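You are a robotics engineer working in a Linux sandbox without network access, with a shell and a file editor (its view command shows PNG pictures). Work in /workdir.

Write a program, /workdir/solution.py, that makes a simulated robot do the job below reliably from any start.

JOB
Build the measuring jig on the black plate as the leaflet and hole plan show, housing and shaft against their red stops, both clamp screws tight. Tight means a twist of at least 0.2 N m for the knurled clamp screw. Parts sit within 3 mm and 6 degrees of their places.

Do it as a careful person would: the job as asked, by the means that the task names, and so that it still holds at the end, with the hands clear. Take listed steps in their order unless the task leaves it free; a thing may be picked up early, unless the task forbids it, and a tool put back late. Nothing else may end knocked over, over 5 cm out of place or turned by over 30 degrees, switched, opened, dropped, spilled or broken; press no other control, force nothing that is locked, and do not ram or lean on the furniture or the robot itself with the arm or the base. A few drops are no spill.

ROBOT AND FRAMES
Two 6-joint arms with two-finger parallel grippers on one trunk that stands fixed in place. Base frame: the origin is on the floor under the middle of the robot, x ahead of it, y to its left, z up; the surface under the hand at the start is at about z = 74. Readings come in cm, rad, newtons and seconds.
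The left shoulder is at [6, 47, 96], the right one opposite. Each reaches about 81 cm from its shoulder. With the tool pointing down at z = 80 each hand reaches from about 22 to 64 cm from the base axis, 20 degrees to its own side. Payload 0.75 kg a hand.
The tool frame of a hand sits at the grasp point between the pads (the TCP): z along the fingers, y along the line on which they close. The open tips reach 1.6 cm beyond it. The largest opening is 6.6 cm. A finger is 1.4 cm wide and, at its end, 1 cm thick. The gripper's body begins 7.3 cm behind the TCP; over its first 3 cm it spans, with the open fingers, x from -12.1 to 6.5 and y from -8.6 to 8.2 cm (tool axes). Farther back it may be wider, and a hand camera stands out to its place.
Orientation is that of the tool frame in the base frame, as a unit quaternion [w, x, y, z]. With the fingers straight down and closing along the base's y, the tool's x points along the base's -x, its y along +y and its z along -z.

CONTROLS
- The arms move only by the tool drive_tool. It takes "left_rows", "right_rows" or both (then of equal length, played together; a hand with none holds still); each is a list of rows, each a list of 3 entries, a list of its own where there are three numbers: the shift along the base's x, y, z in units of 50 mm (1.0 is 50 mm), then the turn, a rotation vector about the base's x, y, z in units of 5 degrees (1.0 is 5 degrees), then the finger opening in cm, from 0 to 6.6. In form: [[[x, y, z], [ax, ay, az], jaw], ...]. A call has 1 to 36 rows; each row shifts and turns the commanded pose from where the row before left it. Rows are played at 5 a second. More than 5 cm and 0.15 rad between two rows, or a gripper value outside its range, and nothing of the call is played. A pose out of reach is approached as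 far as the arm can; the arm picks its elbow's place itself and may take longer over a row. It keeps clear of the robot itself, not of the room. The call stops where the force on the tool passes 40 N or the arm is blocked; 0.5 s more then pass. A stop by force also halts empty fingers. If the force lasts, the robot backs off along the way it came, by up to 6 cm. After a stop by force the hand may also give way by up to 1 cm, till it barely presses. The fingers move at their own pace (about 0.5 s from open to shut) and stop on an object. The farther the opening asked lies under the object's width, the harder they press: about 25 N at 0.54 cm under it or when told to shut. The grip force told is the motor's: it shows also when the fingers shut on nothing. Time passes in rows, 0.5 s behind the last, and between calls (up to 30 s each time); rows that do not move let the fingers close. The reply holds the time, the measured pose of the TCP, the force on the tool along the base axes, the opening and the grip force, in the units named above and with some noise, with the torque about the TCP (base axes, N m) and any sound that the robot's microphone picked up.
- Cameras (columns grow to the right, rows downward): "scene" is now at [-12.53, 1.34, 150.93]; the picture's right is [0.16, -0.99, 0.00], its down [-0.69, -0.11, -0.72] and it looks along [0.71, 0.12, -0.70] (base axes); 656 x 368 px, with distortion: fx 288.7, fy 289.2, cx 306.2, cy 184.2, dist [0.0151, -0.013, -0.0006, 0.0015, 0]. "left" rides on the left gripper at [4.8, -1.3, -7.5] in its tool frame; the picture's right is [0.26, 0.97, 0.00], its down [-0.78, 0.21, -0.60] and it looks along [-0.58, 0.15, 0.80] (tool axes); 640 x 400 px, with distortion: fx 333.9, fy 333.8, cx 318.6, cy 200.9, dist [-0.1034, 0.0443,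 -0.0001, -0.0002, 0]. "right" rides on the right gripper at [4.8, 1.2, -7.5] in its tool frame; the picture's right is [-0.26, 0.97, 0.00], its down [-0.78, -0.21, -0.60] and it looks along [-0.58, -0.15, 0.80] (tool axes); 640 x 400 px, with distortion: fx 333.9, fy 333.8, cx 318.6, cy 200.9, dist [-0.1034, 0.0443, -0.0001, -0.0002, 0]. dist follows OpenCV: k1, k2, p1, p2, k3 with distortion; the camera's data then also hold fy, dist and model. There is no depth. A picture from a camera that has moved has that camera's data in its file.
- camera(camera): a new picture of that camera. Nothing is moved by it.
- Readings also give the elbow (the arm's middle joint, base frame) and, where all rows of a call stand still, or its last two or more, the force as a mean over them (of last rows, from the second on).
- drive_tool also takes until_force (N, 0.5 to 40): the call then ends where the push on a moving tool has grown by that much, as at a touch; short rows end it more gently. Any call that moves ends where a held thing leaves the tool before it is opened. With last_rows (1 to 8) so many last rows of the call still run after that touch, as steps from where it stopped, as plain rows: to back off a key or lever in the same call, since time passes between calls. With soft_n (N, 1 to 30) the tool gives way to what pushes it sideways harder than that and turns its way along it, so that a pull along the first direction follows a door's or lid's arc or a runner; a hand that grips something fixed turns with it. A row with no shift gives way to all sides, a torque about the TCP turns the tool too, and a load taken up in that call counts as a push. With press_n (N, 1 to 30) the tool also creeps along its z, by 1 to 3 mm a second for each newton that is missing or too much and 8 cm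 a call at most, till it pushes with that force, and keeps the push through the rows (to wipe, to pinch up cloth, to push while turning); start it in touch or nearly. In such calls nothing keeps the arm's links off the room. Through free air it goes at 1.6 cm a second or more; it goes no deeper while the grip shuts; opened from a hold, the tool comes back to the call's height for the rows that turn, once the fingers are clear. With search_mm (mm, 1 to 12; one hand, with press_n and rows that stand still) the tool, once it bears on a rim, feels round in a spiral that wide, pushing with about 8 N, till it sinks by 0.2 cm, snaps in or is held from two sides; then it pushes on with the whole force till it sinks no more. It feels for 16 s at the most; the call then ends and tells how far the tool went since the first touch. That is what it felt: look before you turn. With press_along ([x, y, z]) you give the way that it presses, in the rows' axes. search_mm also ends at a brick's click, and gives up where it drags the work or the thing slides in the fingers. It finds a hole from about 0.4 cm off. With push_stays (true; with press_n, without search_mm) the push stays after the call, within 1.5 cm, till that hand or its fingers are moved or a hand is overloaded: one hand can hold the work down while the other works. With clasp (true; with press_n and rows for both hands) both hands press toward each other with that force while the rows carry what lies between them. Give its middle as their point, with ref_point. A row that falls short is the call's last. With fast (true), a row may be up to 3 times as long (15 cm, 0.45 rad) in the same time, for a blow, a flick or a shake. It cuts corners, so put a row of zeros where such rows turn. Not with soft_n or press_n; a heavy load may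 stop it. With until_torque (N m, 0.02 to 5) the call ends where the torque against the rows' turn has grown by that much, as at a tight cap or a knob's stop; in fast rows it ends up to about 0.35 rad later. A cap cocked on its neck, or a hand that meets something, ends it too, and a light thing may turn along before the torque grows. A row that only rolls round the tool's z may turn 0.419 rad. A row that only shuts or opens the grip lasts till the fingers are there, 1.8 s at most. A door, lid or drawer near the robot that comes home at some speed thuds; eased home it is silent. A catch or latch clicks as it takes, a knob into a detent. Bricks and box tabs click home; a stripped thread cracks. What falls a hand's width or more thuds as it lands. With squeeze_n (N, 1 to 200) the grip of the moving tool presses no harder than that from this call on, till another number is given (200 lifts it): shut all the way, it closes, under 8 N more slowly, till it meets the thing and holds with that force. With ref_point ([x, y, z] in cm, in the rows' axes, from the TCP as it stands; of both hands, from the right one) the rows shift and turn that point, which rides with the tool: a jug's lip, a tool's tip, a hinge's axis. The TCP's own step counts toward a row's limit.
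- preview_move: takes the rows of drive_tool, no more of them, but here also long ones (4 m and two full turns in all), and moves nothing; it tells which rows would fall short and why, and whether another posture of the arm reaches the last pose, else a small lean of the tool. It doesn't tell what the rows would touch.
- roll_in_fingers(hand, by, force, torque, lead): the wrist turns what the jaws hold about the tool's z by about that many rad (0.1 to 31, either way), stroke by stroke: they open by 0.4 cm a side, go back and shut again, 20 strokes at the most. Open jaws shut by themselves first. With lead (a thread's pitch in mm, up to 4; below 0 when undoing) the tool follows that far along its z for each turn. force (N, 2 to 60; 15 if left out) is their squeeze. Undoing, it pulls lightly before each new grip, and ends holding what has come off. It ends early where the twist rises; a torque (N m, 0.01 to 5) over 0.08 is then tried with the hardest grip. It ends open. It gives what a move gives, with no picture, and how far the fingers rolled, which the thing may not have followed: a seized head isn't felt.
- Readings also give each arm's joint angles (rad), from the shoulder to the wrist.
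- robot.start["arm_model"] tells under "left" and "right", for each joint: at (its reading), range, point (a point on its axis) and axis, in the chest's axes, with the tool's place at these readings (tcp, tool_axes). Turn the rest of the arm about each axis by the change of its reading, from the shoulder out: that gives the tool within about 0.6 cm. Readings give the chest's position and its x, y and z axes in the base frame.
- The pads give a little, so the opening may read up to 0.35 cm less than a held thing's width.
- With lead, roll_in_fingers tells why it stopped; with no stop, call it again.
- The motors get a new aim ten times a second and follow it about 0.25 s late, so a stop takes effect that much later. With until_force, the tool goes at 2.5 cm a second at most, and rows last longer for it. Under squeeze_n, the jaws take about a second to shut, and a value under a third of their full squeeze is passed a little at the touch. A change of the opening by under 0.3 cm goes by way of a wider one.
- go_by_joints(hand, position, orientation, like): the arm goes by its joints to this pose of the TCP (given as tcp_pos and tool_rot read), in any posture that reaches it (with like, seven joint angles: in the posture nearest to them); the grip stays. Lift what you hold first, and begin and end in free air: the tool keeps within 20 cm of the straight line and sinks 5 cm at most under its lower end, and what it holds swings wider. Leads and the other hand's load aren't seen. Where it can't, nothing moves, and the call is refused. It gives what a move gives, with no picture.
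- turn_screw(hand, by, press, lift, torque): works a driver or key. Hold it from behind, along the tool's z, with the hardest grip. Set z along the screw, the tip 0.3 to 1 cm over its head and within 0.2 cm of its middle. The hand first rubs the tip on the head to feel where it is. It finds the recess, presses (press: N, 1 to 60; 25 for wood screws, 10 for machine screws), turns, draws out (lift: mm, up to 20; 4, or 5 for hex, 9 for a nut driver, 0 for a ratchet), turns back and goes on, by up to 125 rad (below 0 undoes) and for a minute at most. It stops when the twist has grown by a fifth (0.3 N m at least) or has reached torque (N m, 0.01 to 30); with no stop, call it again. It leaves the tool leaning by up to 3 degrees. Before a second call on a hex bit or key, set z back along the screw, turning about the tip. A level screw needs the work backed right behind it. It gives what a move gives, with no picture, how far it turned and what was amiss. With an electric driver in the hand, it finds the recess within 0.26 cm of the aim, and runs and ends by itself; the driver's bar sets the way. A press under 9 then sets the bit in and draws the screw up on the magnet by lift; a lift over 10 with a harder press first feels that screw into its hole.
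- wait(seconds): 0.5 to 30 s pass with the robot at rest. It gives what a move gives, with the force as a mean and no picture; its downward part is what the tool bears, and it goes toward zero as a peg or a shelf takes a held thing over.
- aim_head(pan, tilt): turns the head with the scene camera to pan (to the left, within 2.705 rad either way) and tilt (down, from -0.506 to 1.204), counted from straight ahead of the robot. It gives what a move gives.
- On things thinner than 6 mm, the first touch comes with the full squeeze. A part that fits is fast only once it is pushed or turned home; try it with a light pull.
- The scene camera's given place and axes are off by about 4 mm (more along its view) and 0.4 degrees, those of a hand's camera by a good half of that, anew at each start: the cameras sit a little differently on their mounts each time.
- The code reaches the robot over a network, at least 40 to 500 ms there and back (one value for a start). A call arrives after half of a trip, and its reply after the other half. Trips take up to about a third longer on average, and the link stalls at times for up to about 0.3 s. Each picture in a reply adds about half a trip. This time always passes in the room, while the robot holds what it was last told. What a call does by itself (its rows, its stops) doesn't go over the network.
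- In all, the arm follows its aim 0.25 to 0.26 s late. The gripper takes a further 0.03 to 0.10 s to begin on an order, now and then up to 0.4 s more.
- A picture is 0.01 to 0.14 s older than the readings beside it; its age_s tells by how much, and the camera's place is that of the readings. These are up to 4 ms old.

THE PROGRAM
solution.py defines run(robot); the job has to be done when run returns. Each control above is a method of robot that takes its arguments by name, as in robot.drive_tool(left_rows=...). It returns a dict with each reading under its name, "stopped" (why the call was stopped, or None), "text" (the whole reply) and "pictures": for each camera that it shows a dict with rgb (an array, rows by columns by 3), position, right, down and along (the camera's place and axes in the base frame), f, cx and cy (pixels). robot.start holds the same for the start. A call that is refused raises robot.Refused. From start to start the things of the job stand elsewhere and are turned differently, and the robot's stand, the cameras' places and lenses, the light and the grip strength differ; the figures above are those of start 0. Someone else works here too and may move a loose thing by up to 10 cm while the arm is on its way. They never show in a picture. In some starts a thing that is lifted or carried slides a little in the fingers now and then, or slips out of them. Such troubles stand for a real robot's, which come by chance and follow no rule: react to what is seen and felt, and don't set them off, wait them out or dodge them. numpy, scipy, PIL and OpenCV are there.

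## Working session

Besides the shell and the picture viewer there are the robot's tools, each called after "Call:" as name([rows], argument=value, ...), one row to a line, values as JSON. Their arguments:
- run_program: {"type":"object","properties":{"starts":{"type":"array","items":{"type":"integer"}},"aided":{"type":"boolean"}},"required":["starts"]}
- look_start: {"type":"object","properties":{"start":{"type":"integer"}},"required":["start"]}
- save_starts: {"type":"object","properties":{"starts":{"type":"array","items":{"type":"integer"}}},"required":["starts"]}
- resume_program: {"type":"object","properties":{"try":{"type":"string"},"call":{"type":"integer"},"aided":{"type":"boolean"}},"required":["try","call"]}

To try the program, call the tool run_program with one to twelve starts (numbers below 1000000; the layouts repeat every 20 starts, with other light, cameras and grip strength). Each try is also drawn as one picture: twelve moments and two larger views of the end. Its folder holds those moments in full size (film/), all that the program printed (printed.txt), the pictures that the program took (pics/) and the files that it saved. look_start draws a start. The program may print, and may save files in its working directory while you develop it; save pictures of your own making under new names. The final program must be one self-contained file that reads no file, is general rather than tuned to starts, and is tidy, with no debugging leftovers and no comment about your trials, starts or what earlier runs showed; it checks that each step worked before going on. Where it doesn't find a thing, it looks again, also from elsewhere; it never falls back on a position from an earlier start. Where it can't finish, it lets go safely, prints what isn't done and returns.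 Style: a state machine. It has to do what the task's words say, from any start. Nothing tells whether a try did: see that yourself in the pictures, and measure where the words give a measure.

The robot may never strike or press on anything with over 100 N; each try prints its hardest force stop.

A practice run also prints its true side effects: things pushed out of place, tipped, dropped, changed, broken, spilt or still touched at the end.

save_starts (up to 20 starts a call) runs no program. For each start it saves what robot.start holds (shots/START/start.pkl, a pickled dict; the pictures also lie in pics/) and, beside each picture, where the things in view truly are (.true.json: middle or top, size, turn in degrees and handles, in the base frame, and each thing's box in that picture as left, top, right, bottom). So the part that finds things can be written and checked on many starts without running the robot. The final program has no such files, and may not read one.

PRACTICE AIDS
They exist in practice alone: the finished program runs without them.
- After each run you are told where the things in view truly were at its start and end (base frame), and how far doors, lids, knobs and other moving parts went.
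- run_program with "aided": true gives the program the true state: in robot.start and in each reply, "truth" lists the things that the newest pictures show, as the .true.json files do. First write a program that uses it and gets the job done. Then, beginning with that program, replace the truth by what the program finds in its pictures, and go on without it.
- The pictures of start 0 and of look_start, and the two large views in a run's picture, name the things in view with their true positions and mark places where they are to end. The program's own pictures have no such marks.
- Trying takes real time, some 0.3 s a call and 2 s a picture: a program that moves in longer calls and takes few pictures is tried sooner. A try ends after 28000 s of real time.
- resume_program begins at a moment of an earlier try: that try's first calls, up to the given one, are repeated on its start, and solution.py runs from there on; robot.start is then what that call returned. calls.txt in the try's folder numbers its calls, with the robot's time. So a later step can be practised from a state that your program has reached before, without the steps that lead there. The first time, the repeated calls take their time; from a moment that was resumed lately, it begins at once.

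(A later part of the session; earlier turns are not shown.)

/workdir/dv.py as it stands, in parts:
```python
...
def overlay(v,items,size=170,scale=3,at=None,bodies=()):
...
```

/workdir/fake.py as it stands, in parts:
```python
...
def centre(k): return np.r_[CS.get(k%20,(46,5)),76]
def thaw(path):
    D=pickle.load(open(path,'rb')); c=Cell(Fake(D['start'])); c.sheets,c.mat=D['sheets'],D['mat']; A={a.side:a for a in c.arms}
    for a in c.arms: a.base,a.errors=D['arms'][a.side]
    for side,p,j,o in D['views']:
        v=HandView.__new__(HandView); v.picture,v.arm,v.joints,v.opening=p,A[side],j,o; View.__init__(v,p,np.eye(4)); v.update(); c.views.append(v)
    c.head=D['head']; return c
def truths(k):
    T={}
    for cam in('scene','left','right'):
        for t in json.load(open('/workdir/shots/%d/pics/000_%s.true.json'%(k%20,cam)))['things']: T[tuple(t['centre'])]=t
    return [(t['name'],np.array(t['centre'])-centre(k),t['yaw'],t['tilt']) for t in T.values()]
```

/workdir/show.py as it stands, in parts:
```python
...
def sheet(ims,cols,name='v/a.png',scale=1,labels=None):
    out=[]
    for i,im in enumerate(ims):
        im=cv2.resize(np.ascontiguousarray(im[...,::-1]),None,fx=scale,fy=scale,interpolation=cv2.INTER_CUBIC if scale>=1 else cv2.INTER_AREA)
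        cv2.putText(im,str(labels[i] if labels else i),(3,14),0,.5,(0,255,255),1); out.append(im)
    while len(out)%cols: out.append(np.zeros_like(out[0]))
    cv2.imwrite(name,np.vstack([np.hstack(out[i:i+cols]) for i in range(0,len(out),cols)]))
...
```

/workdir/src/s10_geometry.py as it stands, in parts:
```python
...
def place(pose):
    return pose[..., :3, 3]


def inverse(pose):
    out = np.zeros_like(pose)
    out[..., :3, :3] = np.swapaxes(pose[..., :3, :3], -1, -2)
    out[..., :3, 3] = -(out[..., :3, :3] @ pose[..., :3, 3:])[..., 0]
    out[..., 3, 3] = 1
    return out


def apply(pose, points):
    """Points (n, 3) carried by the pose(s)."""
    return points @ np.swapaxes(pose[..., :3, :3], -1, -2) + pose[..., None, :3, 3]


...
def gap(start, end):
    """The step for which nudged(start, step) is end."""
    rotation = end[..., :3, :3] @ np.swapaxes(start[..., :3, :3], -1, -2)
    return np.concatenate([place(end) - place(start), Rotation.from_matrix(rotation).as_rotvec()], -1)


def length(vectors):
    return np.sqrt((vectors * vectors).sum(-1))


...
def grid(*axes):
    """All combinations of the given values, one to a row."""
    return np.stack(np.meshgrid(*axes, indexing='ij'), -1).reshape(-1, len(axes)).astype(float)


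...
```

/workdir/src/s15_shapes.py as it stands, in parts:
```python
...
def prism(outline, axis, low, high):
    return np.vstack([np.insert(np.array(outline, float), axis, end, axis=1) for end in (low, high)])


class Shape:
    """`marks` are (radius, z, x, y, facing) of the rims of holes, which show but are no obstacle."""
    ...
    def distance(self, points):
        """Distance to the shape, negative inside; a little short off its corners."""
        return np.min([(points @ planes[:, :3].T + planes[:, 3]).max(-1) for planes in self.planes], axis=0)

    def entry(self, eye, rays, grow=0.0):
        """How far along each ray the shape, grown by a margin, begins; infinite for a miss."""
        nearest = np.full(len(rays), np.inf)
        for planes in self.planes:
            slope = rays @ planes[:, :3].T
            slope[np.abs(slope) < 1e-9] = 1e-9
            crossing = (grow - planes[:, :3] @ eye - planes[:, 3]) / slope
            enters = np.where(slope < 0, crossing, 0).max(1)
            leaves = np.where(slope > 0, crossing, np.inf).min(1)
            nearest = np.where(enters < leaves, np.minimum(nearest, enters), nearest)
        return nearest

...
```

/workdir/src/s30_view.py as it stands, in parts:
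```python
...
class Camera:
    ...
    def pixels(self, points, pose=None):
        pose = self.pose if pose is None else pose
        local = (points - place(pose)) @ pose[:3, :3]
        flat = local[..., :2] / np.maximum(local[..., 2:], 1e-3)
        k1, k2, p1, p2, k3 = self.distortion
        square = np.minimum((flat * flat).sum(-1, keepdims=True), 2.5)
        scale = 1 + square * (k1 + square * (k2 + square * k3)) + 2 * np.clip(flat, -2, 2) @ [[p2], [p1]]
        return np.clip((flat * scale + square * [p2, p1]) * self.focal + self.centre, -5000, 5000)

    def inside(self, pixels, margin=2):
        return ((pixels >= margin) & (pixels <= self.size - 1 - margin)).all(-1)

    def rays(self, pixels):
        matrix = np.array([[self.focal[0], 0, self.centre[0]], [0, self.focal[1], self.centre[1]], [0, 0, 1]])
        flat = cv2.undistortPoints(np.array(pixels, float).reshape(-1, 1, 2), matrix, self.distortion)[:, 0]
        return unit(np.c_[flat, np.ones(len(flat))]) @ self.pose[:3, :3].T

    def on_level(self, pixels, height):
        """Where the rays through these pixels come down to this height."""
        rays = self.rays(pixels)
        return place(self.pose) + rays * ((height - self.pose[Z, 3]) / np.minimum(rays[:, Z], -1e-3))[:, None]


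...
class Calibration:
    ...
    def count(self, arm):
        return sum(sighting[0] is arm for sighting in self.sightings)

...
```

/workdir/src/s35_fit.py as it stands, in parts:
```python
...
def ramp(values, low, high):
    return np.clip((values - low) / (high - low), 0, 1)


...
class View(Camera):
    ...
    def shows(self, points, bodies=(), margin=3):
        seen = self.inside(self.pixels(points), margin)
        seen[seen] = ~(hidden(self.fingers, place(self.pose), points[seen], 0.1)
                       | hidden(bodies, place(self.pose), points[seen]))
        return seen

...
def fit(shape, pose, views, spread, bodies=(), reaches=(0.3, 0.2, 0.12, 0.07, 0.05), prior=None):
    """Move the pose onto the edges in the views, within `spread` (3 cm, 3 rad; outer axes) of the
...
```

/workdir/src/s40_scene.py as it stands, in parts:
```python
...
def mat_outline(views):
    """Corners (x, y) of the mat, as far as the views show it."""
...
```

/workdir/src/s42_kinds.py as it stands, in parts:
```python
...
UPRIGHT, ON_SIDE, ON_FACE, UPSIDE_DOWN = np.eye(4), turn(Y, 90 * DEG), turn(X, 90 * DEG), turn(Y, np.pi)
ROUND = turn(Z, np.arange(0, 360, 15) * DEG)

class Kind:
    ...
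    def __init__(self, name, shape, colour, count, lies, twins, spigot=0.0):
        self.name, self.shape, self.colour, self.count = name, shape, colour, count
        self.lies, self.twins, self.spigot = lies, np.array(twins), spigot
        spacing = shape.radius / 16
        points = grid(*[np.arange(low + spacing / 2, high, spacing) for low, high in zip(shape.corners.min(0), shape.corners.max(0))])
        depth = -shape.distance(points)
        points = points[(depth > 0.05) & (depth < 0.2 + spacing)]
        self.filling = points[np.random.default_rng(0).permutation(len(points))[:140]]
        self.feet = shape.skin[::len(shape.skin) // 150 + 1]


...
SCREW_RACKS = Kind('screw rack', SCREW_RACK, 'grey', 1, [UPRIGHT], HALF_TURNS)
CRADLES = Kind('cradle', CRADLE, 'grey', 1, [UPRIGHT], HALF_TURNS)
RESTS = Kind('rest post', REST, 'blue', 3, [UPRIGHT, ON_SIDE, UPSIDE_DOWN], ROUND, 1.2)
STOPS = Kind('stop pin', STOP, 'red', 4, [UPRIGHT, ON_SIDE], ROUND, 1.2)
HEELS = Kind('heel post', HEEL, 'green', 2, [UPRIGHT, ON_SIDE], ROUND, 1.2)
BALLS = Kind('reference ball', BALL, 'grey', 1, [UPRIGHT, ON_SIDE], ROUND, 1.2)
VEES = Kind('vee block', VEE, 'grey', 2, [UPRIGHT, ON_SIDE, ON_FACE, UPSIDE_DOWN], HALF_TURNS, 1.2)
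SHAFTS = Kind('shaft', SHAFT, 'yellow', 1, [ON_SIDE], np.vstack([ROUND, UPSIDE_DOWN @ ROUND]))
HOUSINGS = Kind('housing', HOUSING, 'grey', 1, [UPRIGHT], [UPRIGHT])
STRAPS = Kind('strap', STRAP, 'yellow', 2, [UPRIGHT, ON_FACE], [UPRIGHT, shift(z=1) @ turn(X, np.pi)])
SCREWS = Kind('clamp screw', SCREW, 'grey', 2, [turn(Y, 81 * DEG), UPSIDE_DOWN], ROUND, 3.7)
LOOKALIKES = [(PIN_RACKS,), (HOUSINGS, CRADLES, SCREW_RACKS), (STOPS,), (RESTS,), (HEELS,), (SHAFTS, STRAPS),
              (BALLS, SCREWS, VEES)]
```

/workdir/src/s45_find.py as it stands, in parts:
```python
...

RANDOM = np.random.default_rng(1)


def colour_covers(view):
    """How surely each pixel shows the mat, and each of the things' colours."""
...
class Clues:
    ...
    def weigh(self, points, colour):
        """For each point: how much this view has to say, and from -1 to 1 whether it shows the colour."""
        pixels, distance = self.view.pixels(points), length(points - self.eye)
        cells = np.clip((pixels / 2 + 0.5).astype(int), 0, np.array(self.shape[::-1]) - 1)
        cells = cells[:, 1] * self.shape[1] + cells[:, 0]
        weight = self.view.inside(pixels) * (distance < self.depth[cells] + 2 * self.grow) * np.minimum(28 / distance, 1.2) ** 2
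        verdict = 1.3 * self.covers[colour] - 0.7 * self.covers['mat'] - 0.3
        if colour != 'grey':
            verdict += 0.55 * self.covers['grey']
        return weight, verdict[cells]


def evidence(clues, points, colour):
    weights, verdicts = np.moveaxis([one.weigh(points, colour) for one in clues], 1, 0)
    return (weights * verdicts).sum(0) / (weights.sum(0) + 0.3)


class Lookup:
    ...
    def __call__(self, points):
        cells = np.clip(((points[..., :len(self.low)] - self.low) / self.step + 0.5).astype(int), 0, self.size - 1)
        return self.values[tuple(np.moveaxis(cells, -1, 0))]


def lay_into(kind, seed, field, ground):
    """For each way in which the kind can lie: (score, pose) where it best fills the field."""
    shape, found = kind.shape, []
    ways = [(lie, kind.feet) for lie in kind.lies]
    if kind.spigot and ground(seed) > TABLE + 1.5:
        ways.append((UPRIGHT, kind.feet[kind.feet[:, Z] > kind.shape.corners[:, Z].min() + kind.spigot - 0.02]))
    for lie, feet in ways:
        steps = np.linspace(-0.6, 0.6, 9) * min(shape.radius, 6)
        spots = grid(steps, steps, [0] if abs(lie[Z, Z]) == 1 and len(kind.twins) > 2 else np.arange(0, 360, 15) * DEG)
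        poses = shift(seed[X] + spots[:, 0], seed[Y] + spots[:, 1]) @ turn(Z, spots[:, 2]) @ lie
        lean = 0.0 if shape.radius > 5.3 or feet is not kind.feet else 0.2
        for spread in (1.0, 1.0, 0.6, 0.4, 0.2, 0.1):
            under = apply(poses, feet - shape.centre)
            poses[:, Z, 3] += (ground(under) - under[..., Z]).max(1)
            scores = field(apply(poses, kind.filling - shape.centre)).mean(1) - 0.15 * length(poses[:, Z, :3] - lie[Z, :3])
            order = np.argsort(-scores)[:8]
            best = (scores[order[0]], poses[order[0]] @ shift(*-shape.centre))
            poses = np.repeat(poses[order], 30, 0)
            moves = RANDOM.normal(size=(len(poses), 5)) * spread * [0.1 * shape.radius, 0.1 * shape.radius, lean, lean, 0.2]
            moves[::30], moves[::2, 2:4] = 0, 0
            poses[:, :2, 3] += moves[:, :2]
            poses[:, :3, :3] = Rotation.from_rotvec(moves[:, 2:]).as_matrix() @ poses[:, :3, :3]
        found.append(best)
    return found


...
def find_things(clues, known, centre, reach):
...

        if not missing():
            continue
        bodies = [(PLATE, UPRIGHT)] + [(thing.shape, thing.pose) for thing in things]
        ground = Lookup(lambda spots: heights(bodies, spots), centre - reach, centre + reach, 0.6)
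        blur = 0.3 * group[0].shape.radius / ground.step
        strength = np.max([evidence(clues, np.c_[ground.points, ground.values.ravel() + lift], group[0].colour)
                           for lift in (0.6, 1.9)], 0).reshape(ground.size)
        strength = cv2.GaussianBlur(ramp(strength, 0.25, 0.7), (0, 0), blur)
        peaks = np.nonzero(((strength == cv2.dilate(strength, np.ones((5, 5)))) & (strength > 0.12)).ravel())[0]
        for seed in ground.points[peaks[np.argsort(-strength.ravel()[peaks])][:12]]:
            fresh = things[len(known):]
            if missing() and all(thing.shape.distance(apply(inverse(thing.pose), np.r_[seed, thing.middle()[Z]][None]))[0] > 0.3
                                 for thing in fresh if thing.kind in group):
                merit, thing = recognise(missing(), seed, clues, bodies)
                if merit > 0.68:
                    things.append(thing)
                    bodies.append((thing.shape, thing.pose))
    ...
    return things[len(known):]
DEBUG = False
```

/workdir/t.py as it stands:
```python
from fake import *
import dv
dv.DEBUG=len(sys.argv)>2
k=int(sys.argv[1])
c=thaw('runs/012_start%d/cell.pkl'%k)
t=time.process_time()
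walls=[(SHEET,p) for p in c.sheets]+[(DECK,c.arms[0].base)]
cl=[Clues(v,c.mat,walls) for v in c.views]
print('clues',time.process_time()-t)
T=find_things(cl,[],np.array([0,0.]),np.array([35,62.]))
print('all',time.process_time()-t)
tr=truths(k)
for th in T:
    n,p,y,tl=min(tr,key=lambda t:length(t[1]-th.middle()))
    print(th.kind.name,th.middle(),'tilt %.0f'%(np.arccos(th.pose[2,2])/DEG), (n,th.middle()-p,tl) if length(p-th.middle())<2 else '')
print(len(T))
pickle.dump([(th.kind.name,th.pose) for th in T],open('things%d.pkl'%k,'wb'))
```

```bash
cd /workdir && python3 - <<'E'
import re
def sub(f,a,b):
    s=open('src/'+f).read(); assert s.count(a)==1,(f,a,s.count(a)); open('src/'+f,'w').write(s.replace(a,b))
sub('s10_geometry.py',"    return np.sqrt((vectors * vectors).sum(-1))","    return np.sqrt(np.einsum('...i,...i', vectors, vectors))")
sub('s30_view.py','''        local = (points - place(pose)) @ pose[:3, :3]
        flat = local[..., :2] / np.maximum(local[..., 2:], 1e-3)
        k1, k2, p1, p2, k3 = self.distortion
        square = np.minimum((flat * flat).sum(-1, keepdims=True), 2.5)
        scale = 1 + square * (k1 + square * (k2 + square * k3)) + 2 * np.clip(flat, -2, 2) @ [[p2], [p1]]
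        return np.clip((flat * scale + square * [p2, p1]) * self.focal + self.centre, -5000, 5000)

    def inside(self, pixels, margin=2):
        return ((pixels >= margin) & (pixels <= self.size - 1 - margin)).all(-1)
''','''        local = inverse(pose)[:3].astype(points.dtype)
        local = local[:, :3] @ points.reshape(-1, 3).T + local[:, 3:]
        x, y = np.clip(local[:2] / np.maximum(local[2], 1e-3), -4, 4)
        (k1, k2, p1, p2, k3), (fx, fy), (cx, cy) = self.distortion.tolist(), self.focal.tolist(), self.centre.tolist()
        square = np.minimum(x * x + y * y, 2.5)
        scale = 1 + square * (k1 + square * (k2 + square * k3)) + 2 * (p2 * x + p1 * y)
        pixels = np.array([(x * scale + p2 * square) * fx + cx, (y * scale + p1 * square) * fy + cy])
        return pixels.T.reshape(points.shape[:-1] + (2,))

    def inside(self, pixels, margin=2):
        (width, height), x, y = self.size - 1 - margin, pixels[..., 0], pixels[..., 1]
        return (x >= margin) & (x <= width) & (y >= margin) & (y <= height)
''')
sub('s15_shapes.py','''        return np.min([(points @ planes[:, :3].T + planes[:, 3]).max(-1) for planes in self.planes], axis=0)''',
'''        return np.min([(planes[:, :3] @ points.T + planes[:, 3:]).max(0) for planes in self.planes], axis=0)''')
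sub('s15_shapes.py','''            slope = rays @ planes[:, :3].T
            slope[np.abs(slope) < 1e-9] = 1e-9
            crossing = (grow - planes[:, :3] @ eye - planes[:, 3]) / slope
            enters = np.where(slope < 0, crossing, 0).max(1)
            leaves = np.where(slope > 0, crossing, np.inf).min(1)
            nearest = np.where(enters < leaves, np.minimum(nearest, enters), nearest)
''','''            outside = planes[:, :3] @ eye + planes[:, 3] - grow + 1e-9
            rates = (planes[:, :3] / -outside[:, None]) @ rays.T
            enters = rates[outside > 0].min(0, initial=1e6)
            hit = enters > rates[outside < 0].max(0, initial=1e-9)
            nearest[hit] = np.minimum(nearest[hit], 1 / enters[hit])
''')
sub('s45_find.py','''        pixels, distance = self.view.pixels(points), length(points - self.eye)
        cells = np.clip((pixels / 2 + 0.5).astype(int), 0, np.array(self.shape[::-1]) - 1)
        cells = cells[:, 1] * self.shape[1] + cells[:, 0]
        weight = self.view.inside(pixels) * (distance < self.depth[cells] + 2 * self.grow) * np.minimum(28 / distance, 1.2) ** 2
''','''        pixels, distance = self.view.pixels(points), length(points - self.eye.astype(points.dtype))
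        inside, (columns, rows) = self.view.inside(pixels), (pixels.T / 2 + 0.5).astype(np.int32)
        cells = inside * (rows * self.shape[1] + columns)
        weight = inside * (distance < self.depth[cells] + 2 * self.grow) * np.minimum(28 / distance, 1.2) ** 2
''')
sub('s45_find.py','''    weights, verdicts = np.moveaxis([one.weigh(points, colour) for one in clues], 1, 0)
    return (weights * verdicts).sum(0) / (weights.sum(0) + 0.3)
''','''    points, total, weights = np.asfortranarray(points, np.float32), 0.0, 0.3
    for one in clues:
        weight, verdict = one.weigh(points, colour)
        total, weights = total + weight * verdict, weights + weight
    return total / weights
''')
sub('s45_find.py','''        cells = np.clip(((points[..., :len(self.low)] - self.low) / self.step + 0.5).astype(int), 0, self.size - 1)
        return self.values[tuple(np.moveaxis(cells, -1, 0))]
''','''        cells = [(points[..., axis] / self.step + (0.5 - low / self.step)).astype(int) for axis, low in enumerate(self.low)]
        return self.values.ravel()[np.ravel_multi_index(cells, self.size, mode='clip')]
''')
sub('s10_geometry.py',"    return points @ np.swapaxes(pose[..., :3, :3], -1, -2) + pose[..., None, :3, 3]",
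"""    moved = pose[..., :3, :].reshape(-1, 4) @ np.vstack([np.transpose(points), np.ones(len(points))])
    return np.swapaxes(moved.reshape(pose.shape[:-2] + (3, len(points))), -1, -2)""")
E
export OPENBLAS_NUM_THREADS=1; python3 -m cProfile -s tottime t.py 6 d > a17.txt; grep -n "vee\|ball\|^all\|^clues" a17.txt | cut -c1-110; grep -A22 tottime a17.txt | cut -c1-110; python3 -c "
from fake import *
for k in (6,16): print([(n,p) for n,p,y,t in truths(k) if 'vee' in n or 'ball' in n or 'heel' in n])"
```

```text
1:clues 2.6314377330000003
42:       vee block [  3.4 -39.2] 0.91 0.28 68 [  4.9  -40.18  -1.44] [0.01 1.   0.06]
43:       reference ball [  3.4 -39.2] 0.88 0.23 60 [  5.43 -38.89  -0.81] [-1.   -0.   -0.05]
44:       vee block [  3.4 -39.2] 0.86 0.28 56 [  4.6  -38.99  -0.81] [-0.99 -0.11  0.06]
46:       vee block [ -3.2 -39.2] 0.90 0.34 60 [ -3.35 -40.33  -1.08] [-0.08  1.   -0.01]
47:       vee block [ -3.2 -39.2] 0.79 0.33 58 [ -2.65 -38.57  -0.81] [-0.99 -0.04  0.09]
50:       vee block [-21.8 -57.2] 0.88 0.25 42 [-21.53 -55.84  -0.59] [-1.   -0.08 -0.01]
51:       vee block [-21.8 -57.2] 0.88 0.15 37 [-21.67 -54.35   0.97] [ 0.    0.08 -1.  ]
52:       reference ball [-21.8 -57.2] 0.87 0.14 50 [-21.55 -51.59  -1.38] [-1.    0.    0.02]
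53:       vee block [-21.8 -57.2] 0.87 0.26 42 [-21.35 -54.22  -1.05] [ 0.01 -0.13  0.99]
54:       vee block [25.  50.2] 0.76 0.23 66 [25.68 51.86 -0.42] [-1.    0.03 -0.02]
55:       vee block [25.  50.2] 0.73 0.21 65 [25.63 50.38  1.08] [ 0.   -0.07 -1.  ]
57:       reference ball [25.  50.2] 0.69 0.25 55 [25.68 51.5  -1.33] [-0.89  0.07  0.44]
58:       vee block [-21.8 -51.8] 0.89 0.22 46 [-21.53 -54.68  -0.6 ] [-1.   -0.08 -0.01]
59:       vee block [-21.8 -51.8] 0.89 0.07 49 [-21.42 -53.54   1.02] [ 0.02  0.01 -1.  ]
60:       vee block [-21.8 -51.8] 0.88 0.25 44 [-21.36 -52.28  -1.04] [-0.02  0.13  0.99]
61:       reference ball [-21.8 -51.8] 0.87 0.14 50 [-21.55 -51.49  -1.38] [-1.    0.    0.02]
62:       vee block [-21.8 -47.6] 0.81 0.12 32 [-21.52 -49.85  -0.8 ] [ 0.   -0.1   0.99]
63:       reference ball [-21.8 -47.6] 0.80 0.12 39 [-21.39 -52.13  -1.29] [-1.   -0.01 -0.  ]
64:       vee block [-21.8 -47.6] 0.80 0.22 33 [-21.52 -45.75  -0.6 ] [-0.99  0.11  0.01]
65:       vee block [-21.8 -47.6] 0.80 0.15 31 [-21.69 -50.05   0.99] [-0.   -0.11 -0.99]
67:       vee block [  5.2 -24.2] 0.64 0.33 66 [  3.81 -24.47  -0.55] [-0.99 -0.02 -0.1 ]
68:       vee block [  5.2 -24.2] 0.62 0.33 62 [  4.66 -24.43   0.81] [-0.    0.06 -1.  ]
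69:       vee block [22.6 29.8] 0.33 0.52 20 [22.89 29.23 -0.71] [-0.13  0.55  0.83]
70:       vee block [22.6 29.8] 0.33 0.32 19 [21.82 29.67  0.96] [-0.07  0.45 -0.89]
71:       reference ball [22.6 29.8] 0.32 0.25 24 [22.92 25.74 -1.03] [-1.   -0.   -0.02]
75:       vee block [ 14.2 -37.4] 0.64 0.23 60 [ 13.54 -36.52  -0.83] [-1.   -0.01  0.08]
76:       vee block [26.2 -0.8] 0.69 0.44 62 [27.23 -0.99 -0.82] [ 0.02 -0.01  1.  ]
77:       vee block [26.2 -0.8] 0.69 0.50 63 [26.87 -0.98  1.19] [-0.03  0.01 -1.  ]
78:       vee block [26.2 -0.8] 0.68 0.52 56 [25.81 -0.95 -0.62] [-1.    0.02  0.02]
79:       reference ball [26.2 -0.8] 0.66 0.35 64 [26.08 -0.8  -0.71] [-0.18  0.13  0.98]
80:       reference ball [ 1.6 18.4] 0.53 0.48 69 [ 0.55 17.89 -1.01] [-1.   -0.    0.01]
81:       vee block [ 1.6 18.4] 0.48 0.33 68 [ 0.68 18.07 -0.62] [-1.    0.05  0.05]
82:       vee block [ 1.6 18.4] 0.34 0.27 64 [ 1.45 17.5  -1.47] [ 0.02  1.   -0.05]
83:       vee block [32.8 -0.8] 0.58 0.25 51 [31.61 -0.98 -0.53] [-1.    0.05  0.02]
84:       vee block [32.8 -0.8] 0.58 0.29 56 [30.41 -1.07 -0.85] [-0.01  0.01  1.  ]
85:       vee block [32.8 -0.8] 0.58 0.32 55 [30.15 -1.09  1.05] [-0.    0.06 -1.  ]
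86:       reference ball [32.8 -0.8] 0.55 0.33 50 [28.06 -0.92 -0.86] [-1.   -0.   -0.07]
87:all 21.78548705
   ncalls  tottime  percall  cumtime  percall filename:lineno(function)
     1768    2.464    0.001    2.845    0.002 s45_find.py:107(__call__)
     5403    1.494    0.000    2.042    0.000 s30_view.py:38(pixels)
    68018    1.382    0.000    1.382    0.000 {method 'reduce' of 'numpy.ufunc' objects}
    20730    1.164    0.000    2.079    0.000 s10_geometry.py:62(apply)
     1308    1.163    0.001    2.840    0.002 s45_find.py:78(weigh)
     4547    1.095    0.000    1.386    0.000 s15_shapes.py:71(entry)
     1890    0.794    0.000    3.405    0.002 s35_fit.py:11(hidden)
       23    0.715    0.031    2.632    0.114 s45_find.py:50(__init__)
      935    0.705    0.001    1.362    0.001 s45_find.py:29(depths)
       61    0.567    0.009    4.797    0.079 s45_find.py:112(lay_into)
    25070    0.554    0.000    0.554    0.000 {method 'astype' of 'numpy.ndarray' objects}
    21087    0.490    0.000    0.825    0.000 s10_geometry.py:54(inverse)
     1575    0.427    0.000    3.004    0.002 s35_fit.py:76(search)
    34287    0.374    0.000    0.374    0.000 {built-in method numpy._core._multiarray_umath.c_einsum}
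       85    0.371    0.004    9.705    0.114 s35_fit.py:98(fit)
    34998    0.337    0.000    0.625    0.000 shape_base.py:220(vstack)
    34287    0.335    0.000    0.819    0.000 s10_geometry.py:80(length)
    22157    0.326    0.000    0.326    0.000 _methods.py:98(_clip)
     9729    0.297    0.000    0.396    0.000 _index_tricks_impl.py:344(__getitem__)
       71    0.266    0.004    0.266    0.004 {medianBlur}
     1575    0.260    0.000    0.260    0.000 {remap}
      945    0.236    0.000    1.106    0.001 s15_shapes.py:82(edges)
[('green heel post', array([16. , 33.5,  0.5])), ('green heel post', array([ 6. , 12. ,  1.3])), ('steel vee block', array([-16. ,  19.5,   0.1])), ('steel vee block', array([ 6. , 43. ,  0.1])), ('white reference ball', array([ 3.4, 19.3, -1.1]))]
[('green heel post', array([-11.2,   7. ,   0.5])), ('green heel post', array([-12.4,  11.5,   0.5])), ('steel vee block', array([16.3, 14.8,  0.1])), ('steel vee block', array([-14.3,  29.9,   0.1])), ('white reference ball', array([-12.5,  44. ,   1.3]))]
```

```bash
cd /workdir && python3 - <<'E'
exec(open('/dev/stdin').read()) if 0 else None
def sub(f,a,b):
    s=open('src/'+f).read(); assert s.count(a)==1,(f,a,s.count(a)); open('src/'+f,'w').write(s.replace(a,b))
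open('sub.py','w').write('''def sub(f,a,b,n=1):
    f=[x for x in __import__('glob').glob('/workdir/src/'+f+'*')][0]
    s=open(f).read(); assert s.count(a)==n,(f,a,s.count(a)); open(f,'w').write(s.replace(a,b))
''')
sub('s42_kinds.py','''(HOUSINGS, CRADLES, SCREW_RACKS), (STOPS,), (RESTS,), (HEELS,), (SHAFTS, STRAPS),
              (BALLS, SCREWS, VEES)]''','''(HOUSINGS, CRADLES, SCREW_RACKS), (STOPS,), (RESTS,), (HEELS,), (SHAFTS, STRAPS),
              (HOUSINGS, CRADLES, SCREW_RACKS), (BALLS, SCREWS, VEES)]''')
sub('s42_kinds.py','''        points = grid(*[np.arange(low + spacing / 2, high, spacing) for low, high in zip(shape.corners.min(0), shape.corners.max(0))])
        depth = -shape.distance(points)
        points = points[(depth > 0.05) & (depth < 0.2 + spacing)]
        self.filling = points[np.random.default_rng(0).permutation(len(points))[:140]]
        self.feet = shape.skin[::len(shape.skin) // 150 + 1]
''','''        points = RANDOM.uniform(shape.corners.min(0) - 1.3, shape.corners.max(0) + 1.3, (12000, 3))
        depth = -shape.distance(points)
        self.filling = points[(depth > 0.05) & (depth < 0.4)][:110]
        self.halo = points[(depth < -0.8) & (depth > -1.3)][:200]
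        self.feet = shape.skin[RANDOM.permutation(len(shape.skin))[:90]]
''')
sub('s42_kinds.py','''        spacing = shape.radius / 16
''','')
sub('s42_kinds.py','''ROUND = turn''','''RANDOM = np.random.default_rng(1)
ROUND = turn''')
sub('s45_find.py','''RANDOM = np.random.default_rng(1)


''','')
sub('s45_find.py','''        found.append(best)
''','''        halo = apply(best[1], kind.halo)
        crowding = np.maximum(field(halo[halo[:, Z] > ground(halo)]), 0).mean()
        found.append((best[0] - crowding, best[1]))
''')
sub('s45_find.py','''        strength = cv2.GaussianBlur(ramp(strength, 0.25, 0.7), (0, 0), blur)
''','''        strength = ramp(strength, 0.2, 0.6)
        strength = cv2.GaussianBlur(strength, (0, 0), blur) - cv2.GaussianBlur(strength, (0, 0), 3.5 * blur)
        DEBUG and MAPS.append(strength)
''')
sub('s45_find.py','DEBUG = False','DEBUG = False; MAPS = []')
sub('s45_find.py','(strength > 0.12)','(strength > 0.08)')
E
sed -i 's/walls=\[(SHEET,p) for p in c.sheets\]+\[(DECK,c.arms\[0\].base)\]//; s/Clues(v,c.mat,walls)/Clues(v,c.mat,c.walls(v.arm))/' t.py
cat >> t.py <<'E'
if dv.DEBUG: sheet([np.repeat(np.clip(128+m[::-1,::-1]*300,0,255).astype(np.uint8)[...,None],3,2) for m in dv.MAPS],3,'v/a.png',3)
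E
export OPENBLAS_NUM_THREADS=1; python3 t.py 6 d > a17.txt; grep -n "vee\|ball\|cradle\|^all\|^clues" a17.txt | cut -c1-110
```

```text
1:clues 3.031735239
5:       cradle [  2.8 -39.8] 0.59 0.72 155 [  1.24 -39.09  -1.81] [0. 0. 1.]
36:       vee block [25.  50.2] 0.59 0.18 67 [24.65 49.53 -0.71] [-1.   -0.04  0.08]
37:       vee block [25.  50.2] 0.55 0.21 64 [25.66 50.4   1.01] [ 0.02 -0.05 -1.  ]
39:       vee block [25.  50.2] 0.54 0.28 59 [25.03 50.63 -1.36] [ 0.01  1.   -0.01]
40:       vee block [-21.8 -57.2] 0.60 0.17 39 [-21.27 -54.05  -0.9 ] [ 0.01 -0.18  0.98]
42:       vee block [-21.8 -57.2] 0.57 0.25 41 [-21.53 -55.89  -0.59] [-1.   -0.08 -0.02]
43:       reference ball [-21.8 -57.2] 0.56 0.11 52 [-21.15 -56.86  -1.12] [-1.   -0.01 -0.03]
45:       vee block [  5.2 -24.2] 0.62 0.38 65 [  5.96 -24.66  -0.7 ] [-0.99  0.03  0.12]
46:       reference ball [  5.2 -24.2] 0.60 0.39 72 [  0.58 -24.73  -1.44] [-0.98  0.1   0.17]
47:       vee block [  5.2 -24.2] 0.58 0.34 62 [  4.86 -24.34   1.  ] [ 0.02  0.06 -1.  ]
48:       vee block [-21.8 -51.8] 0.59 0.24 45 [-21.35 -53.42  -1.05] [-0.01  0.13  0.99]
49:       vee block [-21.8 -51.8] 0.58 0.14 40 [-21.67 -53.94   0.96] [ 0.    0.08 -1.  ]
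51:       vee block [-21.8 -51.8] 0.57 0.24 51 [-21.2  -54.35  -0.5 ] [-0.99  0.17  0.  ]
52:       vee block [-21.8 -47. ] 0.58 0.12 31 [-21.51 -50.03  -0.8 ] [-0.    0.1   0.99]
53:       reference ball [-21.8 -47. ] 0.57 0.12 39 [-21.4  -51.3   -1.31] [-1.   -0.01  0.  ]
54:       vee block [-21.8 -47. ] 0.56 0.15 31 [-21.69 -48.3    1.  ] [-0.    0.11 -0.99]
55:       vee block [-21.8 -47. ] 0.55 0.21 33 [-21.51 -48.06  -0.59] [-0.99 -0.1  -0.  ]
58:       vee block [ 14.2 -37.4] 0.62 0.25 59 [ 13.39 -37.58  -0.79] [-1.    0.05  0.07]
59:       vee block [ 14.2 -37.4] 0.59 0.24 58 [ 14.05 -37.31   1.01] [-0.06 -0.04 -1.  ]
60:       reference ball [22.6 29.8] 0.32 0.31 24 [22.44 25.87 -1.13] [-1.   -0.    0.01]
61:       vee block [22.6 29.8] 0.27 0.23 19 [22.42 28.9  -0.42] [-0.94 -0.35 -0.  ]
62:       vee block [22.6 29.8] 0.27 0.54 20 [22.92 29.26 -0.74] [ 0.15 -0.55  0.82]
63:       vee block [22.6 29.8] 0.25 0.21 18 [22.62 29.53  1.01] [-0.01  0.2  -0.98]
64:       reference ball [ 1.6 18.4] 0.54 0.70 61 [ 5.17 20.36 -1.13] [-1.   -0.03  0.02]
65:       vee block [ 1.6 18.4] 0.47 0.31 68 [ 0.81 17.67 -0.69] [-0.99  0.08  0.07]
66:       vee block [ 1.6 18.4] 0.36 0.26 71 [ 0.85 18.78 -1.43] [ 0.02  1.   -0.03]
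67:       vee block [25.6 -0.8] 0.54 0.42 47 [27.29 -1.   -0.8 ] [-0.03 -0.02  1.  ]
68:       vee block [25.6 -0.8] 0.49 0.53 47 [25.83 -0.93 -0.63] [-1.    0.03  0.02]
69:       vee block [25.6 -0.8] 0.49 0.52 51 [27.27 -1.05  0.98] [-0.04 -0.03 -1.  ]
70:       vee block [33.4 -1.4] 0.41 0.21 53 [31.27 -1.13 -0.79] [-0.01  0.01  1.  ]
71:       vee block [33.4 -1.4] 0.40 0.34 51 [31.7  -1.2   1.06] [-0.03  0.12 -0.99]
72:       vee block [33.4 -1.4] 0.35 0.33 45 [33.26 -1.5  -0.48] [-0.99  0.12  0.03]
73:       vee block [33.4 -1.4] 0.23 0.18 52 [33.11 -2.08 -1.31] [-0.03  1.   -0.02]
74:       vee block [-21.2 -38. ] 0.55 0.23 45 [-21.63 -38.98  -0.72] [-1.    0.01 -0.01]
75:       vee block [-21.2 -38. ] 0.55 0.19 43 [-21.37 -39.74   0.93] [ 0.    0.08 -1.  ]
76:       vee block [-21.2 -38. ] 0.51 0.17 37 [-21.5  -40.38  -0.9 ] [ 0.   -0.11  0.99]
77:       vee block [-21.2 -38. ] 0.33 0.27 52 [-22.25 -38.01  -1.33] [-0.08  1.    0.  ]
78:       vee block [-15.8  19. ] 0.43 0.76 45 [-16.03  19.5   -0.8 ] [-0.   -0.01  1.  ]
79:       vee block [-15.8  19. ] 0.38 0.31 44 [-15.94  19.36   1.22] [-0.14  0.43 -0.89]
80:       vee block [-15.8  19. ] 0.24 0.28 41 [-13.7   18.86   1.2 ] [-0.91  0.41  0.08]
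81:all 18.589058623
84:cradle [  1.24 -39.09  -1.03] tilt 0 
100:reference ball [ 3.31 19.37 -1.08] tilt 89 ('white reference ball', array([-0.09,  0.07,  0.02]), 89)
101:vee block [-16.03  19.51   0.1 ] tilt 1 ('steel vee block', array([-0.03,  0.01, -0.  ]), 0)
```

View /workdir/v/a.png

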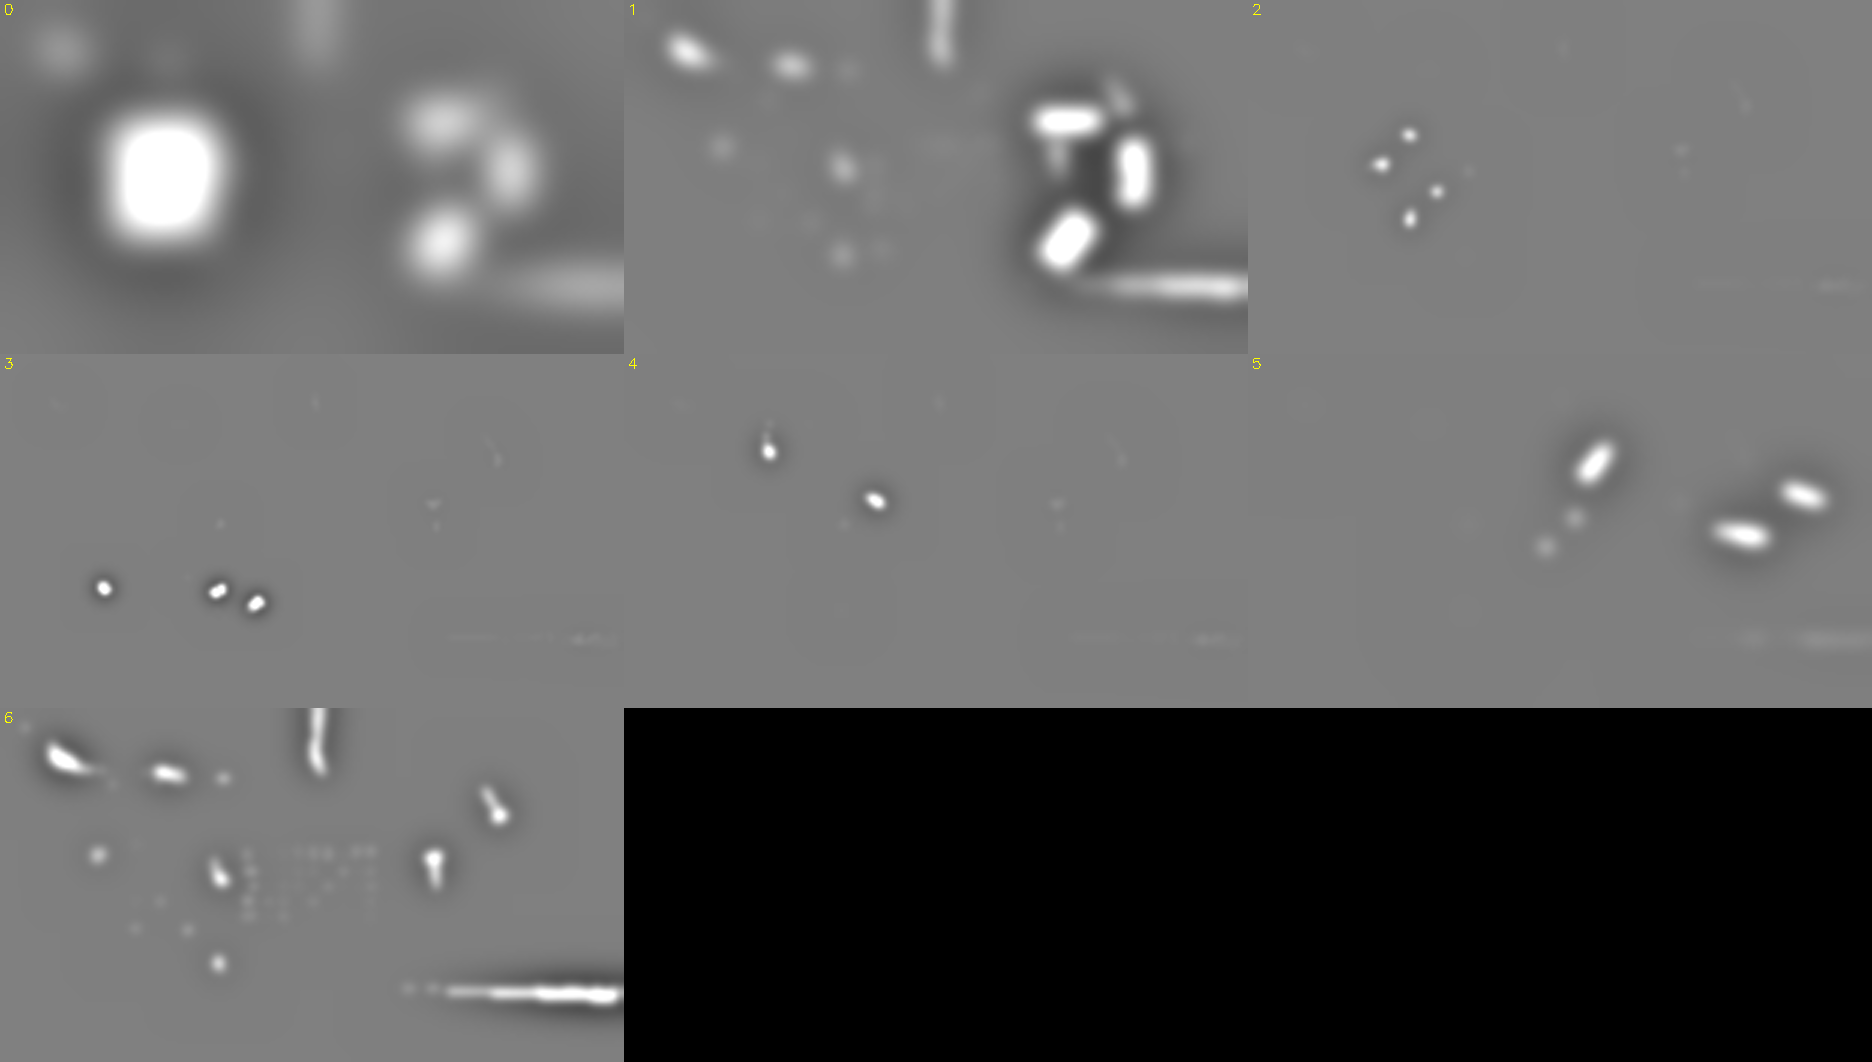

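```bash
cd /workdir && cat > t2.py <<'E'
from fake import *
ims=[]
FACE=Shape([prism([(0,0),(14.85,25.72),(15.0,25.72),(0.2,0)],Y,-21,21)],spacing=1.5)
for k in (6,16,2,17):
    c=thaw('runs/012_start%d/cell.pkl'%k)
    for P in c.sheets:
        pts=apply(P,FACE.points)
        V=sorted(c.views,key=lambda v:-v.shows(pts).sum())[:5]
        P2,s,l=fit(FACE,P,V,(1.5,1.5,.05,.003,.003,.06),reaches=(2.5,2,1.5,1,.6,.4,.3))
        print(k,place(P),gap(P,P2),s,l)
        for v in V[:2]: ims.append(overlay(v,[(FACE,P2)],size=640,scale=.7,at=v.on_level([[320,200]],0)[0]))
    print(mat_outline(c.views).round().tolist()); print(c.mat.round().tolist())
sheet([i[80:370] for i in ims],4,'v/a.png',1)
E
python3 t2.py
```

```text
6 [26.59 29.86 -2.  ] [-0.41  0.85  0.09 -0.01  0.   -0.11] 0.2705433078292475 126.4397977613953
6 [ 23.91 -23.14  -2.  ] [0.07 0.28 0.16 0.   0.   0.07] 0.7509509124277421 152.84100792569555
[[52.0, -58.0], [50.0, 23.0], [36.0, 63.0], [34.0, 64.0], [18.0, 65.0], [13.0, 65.0], [9.0, 65.0], [-7.0, 65.0], [-11.0, 65.0], [-21.0, 65.0], [-21.0, 65.0], [-21.0, 64.0], [-21.0, 55.0], [-21.0, 11.0], [-21.0, 2.0], [-21.0, -36.0], [-21.0, -55.0], [-21.0, -61.0], [-21.0, -63.0], [-20.0, -65.0], [-19.0, -65.0], [-14.0, -65.0], [9.0, -65.0], [36.0, -65.0], [39.0, -65.0], [41.0, -65.0], [47.0, -64.0], [49.0, -63.0]]
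[[-14.0, 65.0], [-16.0, 65.0], [-19.0, 15.0], [-19.0, 13.0], [-19.0, 11.0], [-19.0, 10.0], [-19.0, 8.0], [-20.0, 6.0], [-20.0, 5.0], [-20.0, 3.0], [-20.0, 1.0], [-20.0, -0.0], [-20.0, -2.0], [-20.0, -4.0], [-20.0, -5.0], [-20.0, -7.0], [-21.0, -9.0], [-21.0, -10.0], [-21.0, -12.0], [-24.0, -61.0], [-20.0, -64.0], [-16.0, -64.0], [9.0, -66.0], [25.0, -67.0], [45.0, -68.0], [46.0, -63.0], [46.0, -60.0], [46.0, -58.0], [50.0, -3.0], [50.0, -0.0], [50.0, 2.0], [50.0, 5.0], [50.0, 7.0], [49.0, 61.0], [37.0, 62.0]]
16 [ 26.72 -25.1   -2.  ] [-0.15 -1.6   0.3   0.    0.01  0.03] 0.9128678500571346 92.60104267655872
16 [25.45 30.04 -2.  ] [-0.53  0.37  0.38  0.    0.01 -0.03] 0.8601773088147378 137.38260308592916
[[50.0, 9.0], [45.0, 61.0], [41.0, 64.0], [29.0, 65.0], [29.0, 65.0], [28.0, 65.0], [28.0, 65.0], [27.0, 65.0], [27.0, 65.0], [27.0, 65.0], [26.0, 65.0], [26.0, 65.0], [25.0, 65.0], [25.0, 65.0], [4.0, 65.0], [-4.0, 65.0], [-10.0, 65.0], [-12.0, 65.0], [-13.0, 64.0], [-21.0, 55.0], [-21.0, 55.0], [-21.0, -10.0], [-21.0, -30.0], [-20.0, -63.0], [-18.0, -64.0], [-17.0, -65.0], [-11.0, -65.0], [12.0, -65.0], [15.0, -65.0], [28.0, -65.0], [29.0, -65.0], [50.0, -49.0], [50.0, 2.0]]
[[49.0, 63.0], [41.0, 65.0], [31.0, 65.0], [2.0, 65.0], [-8.0, 65.0], [-12.0, 65.0], [-13.0, 64.0], [-14.0, -3.0], [-14.0, -5.0], [-14.0, -6.0], [-14.0, -8.0], [-14.0, -10.0], [-14.0, -11.0], [-14.0, -13.0], [-14.0, -14.0], [-14.0, -16.0], [-14.0, -63.0], [-10.0, -65.0], [-6.0, -65.0], [19.0, -65.0], [49.0, -65.0], [49.0, -62.0], [49.0, -60.0], [49.0, -57.0], [49.0, -55.0], [49.0, -2.0], [49.0, 0.0], [49.0, 3.0], [49.0, 5.0], [49.0, 8.0], [49.0, 10.0]]
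2 [27.02 23.3  -2.  ] [-0.42  0.7   0.4   0.    0.01 -0.04] 0.9379053561922275 138.1410334749085
2 [ 22.77 -22.33  -2.  ] [-0.48 -1.08  0.43 -0.    0.01  0.05] 0.9536665754372498 157.75461324863184
[[50.0, -2.0], [47.0, 61.0], [47.0, 62.0], [47.0, 63.0], [47.0, 64.0], [23.0, 65.0], [2.0, 65.0], [-18.0, 65.0], [-19.0, 65.0], [-20.0, 65.0], [-21.0, 64.0], [-21.0, 61.0], [-21.0, 47.0], [-21.0, 12.0], [-21.0, -47.0], [-21.0, -51.0], [-21.0, -61.0], [-21.0, -64.0], [-21.0, -65.0], [-19.0, -65.0], [1.0, -65.0], [15.0, -65.0], [27.0, -65.0], [35.0, -65.0], [43.0, -57.0], [50.0, -9.0], [50.0, -5.0], [50.0, -4.0]]
[[13.0, -64.0], [49.0, -64.0], [49.0, -55.0], [47.0, 55.0], [47.0, 58.0], [47.0, 61.0], [42.0, 63.0], [37.0, 64.0], [2.0, 64.0], [-15.0, 64.0], [-20.0, 61.0], [-20.0, 25.0], [-20.0, 23.0], [-20.0, 21.0], [-20.0, 19.0], [-20.0, 17.0], [-19.0, 15.0], [-19.0, 13.0], [-19.0, 11.0], [-19.0, 9.0], [-19.0, 7.0], [-19.0, 5.0], [-19.0, 3.0], [-19.0, 1.0], [-19.0, -1.0], [-19.0, -3.0], [-19.0, -5.0], [-19.0, -7.0], [-18.0, -62.0], [-16.0, -64.0]]
17 [ 28.24 -24.85  -2.  ] [ 0.73 -0.1   0.02  0.    0.    0.02] 0.8929874187459095 75.80839289934173
17 [13.87 32.74 -2.  ] [-1.03  0.8   0.35  0.    0.01  0.01] 0.7152088203480995 193.5223139120148
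[[48.0, -4.0], [51.0, 22.0], [50.0, 30.0], [48.0, 35.0], [28.0, 64.0], [25.0, 65.0], [6.0, 65.0], [-20.0, 65.0], [-21.0, 64.0], [-21.0, 56.0], [-21.0, 46.0], [-21.0, -34.0], [-21.0, -60.0], [-20.0, -64.0], [-20.0, -64.0], [-19.0, -65.0], [-15.0, -65.0], [-4.0, -65.0], [7.0, -65.0], [10.0, -65.0], [13.0, -65.0], [17.0, -65.0], [18.0, -64.0], [28.0, -46.0]]
[[49.0, 16.0], [10.0, 60.0], [-1.0, 63.0], [-14.0, 64.0], [-18.0, 63.0], [-19.0, 62.0], [-19.0, 59.0], [-20.0, -62.0], [-16.0, -64.0], [-3.0, -64.0], [48.0, -64.0], [48.0, -61.0], [48.0, -58.0], [48.0, -55.0], [49.0, -1.0], [49.0, 2.0], [49.0, 5.0], [49.0, 7.0], [49.0, 10.0], [49.0, 13.0]]
```

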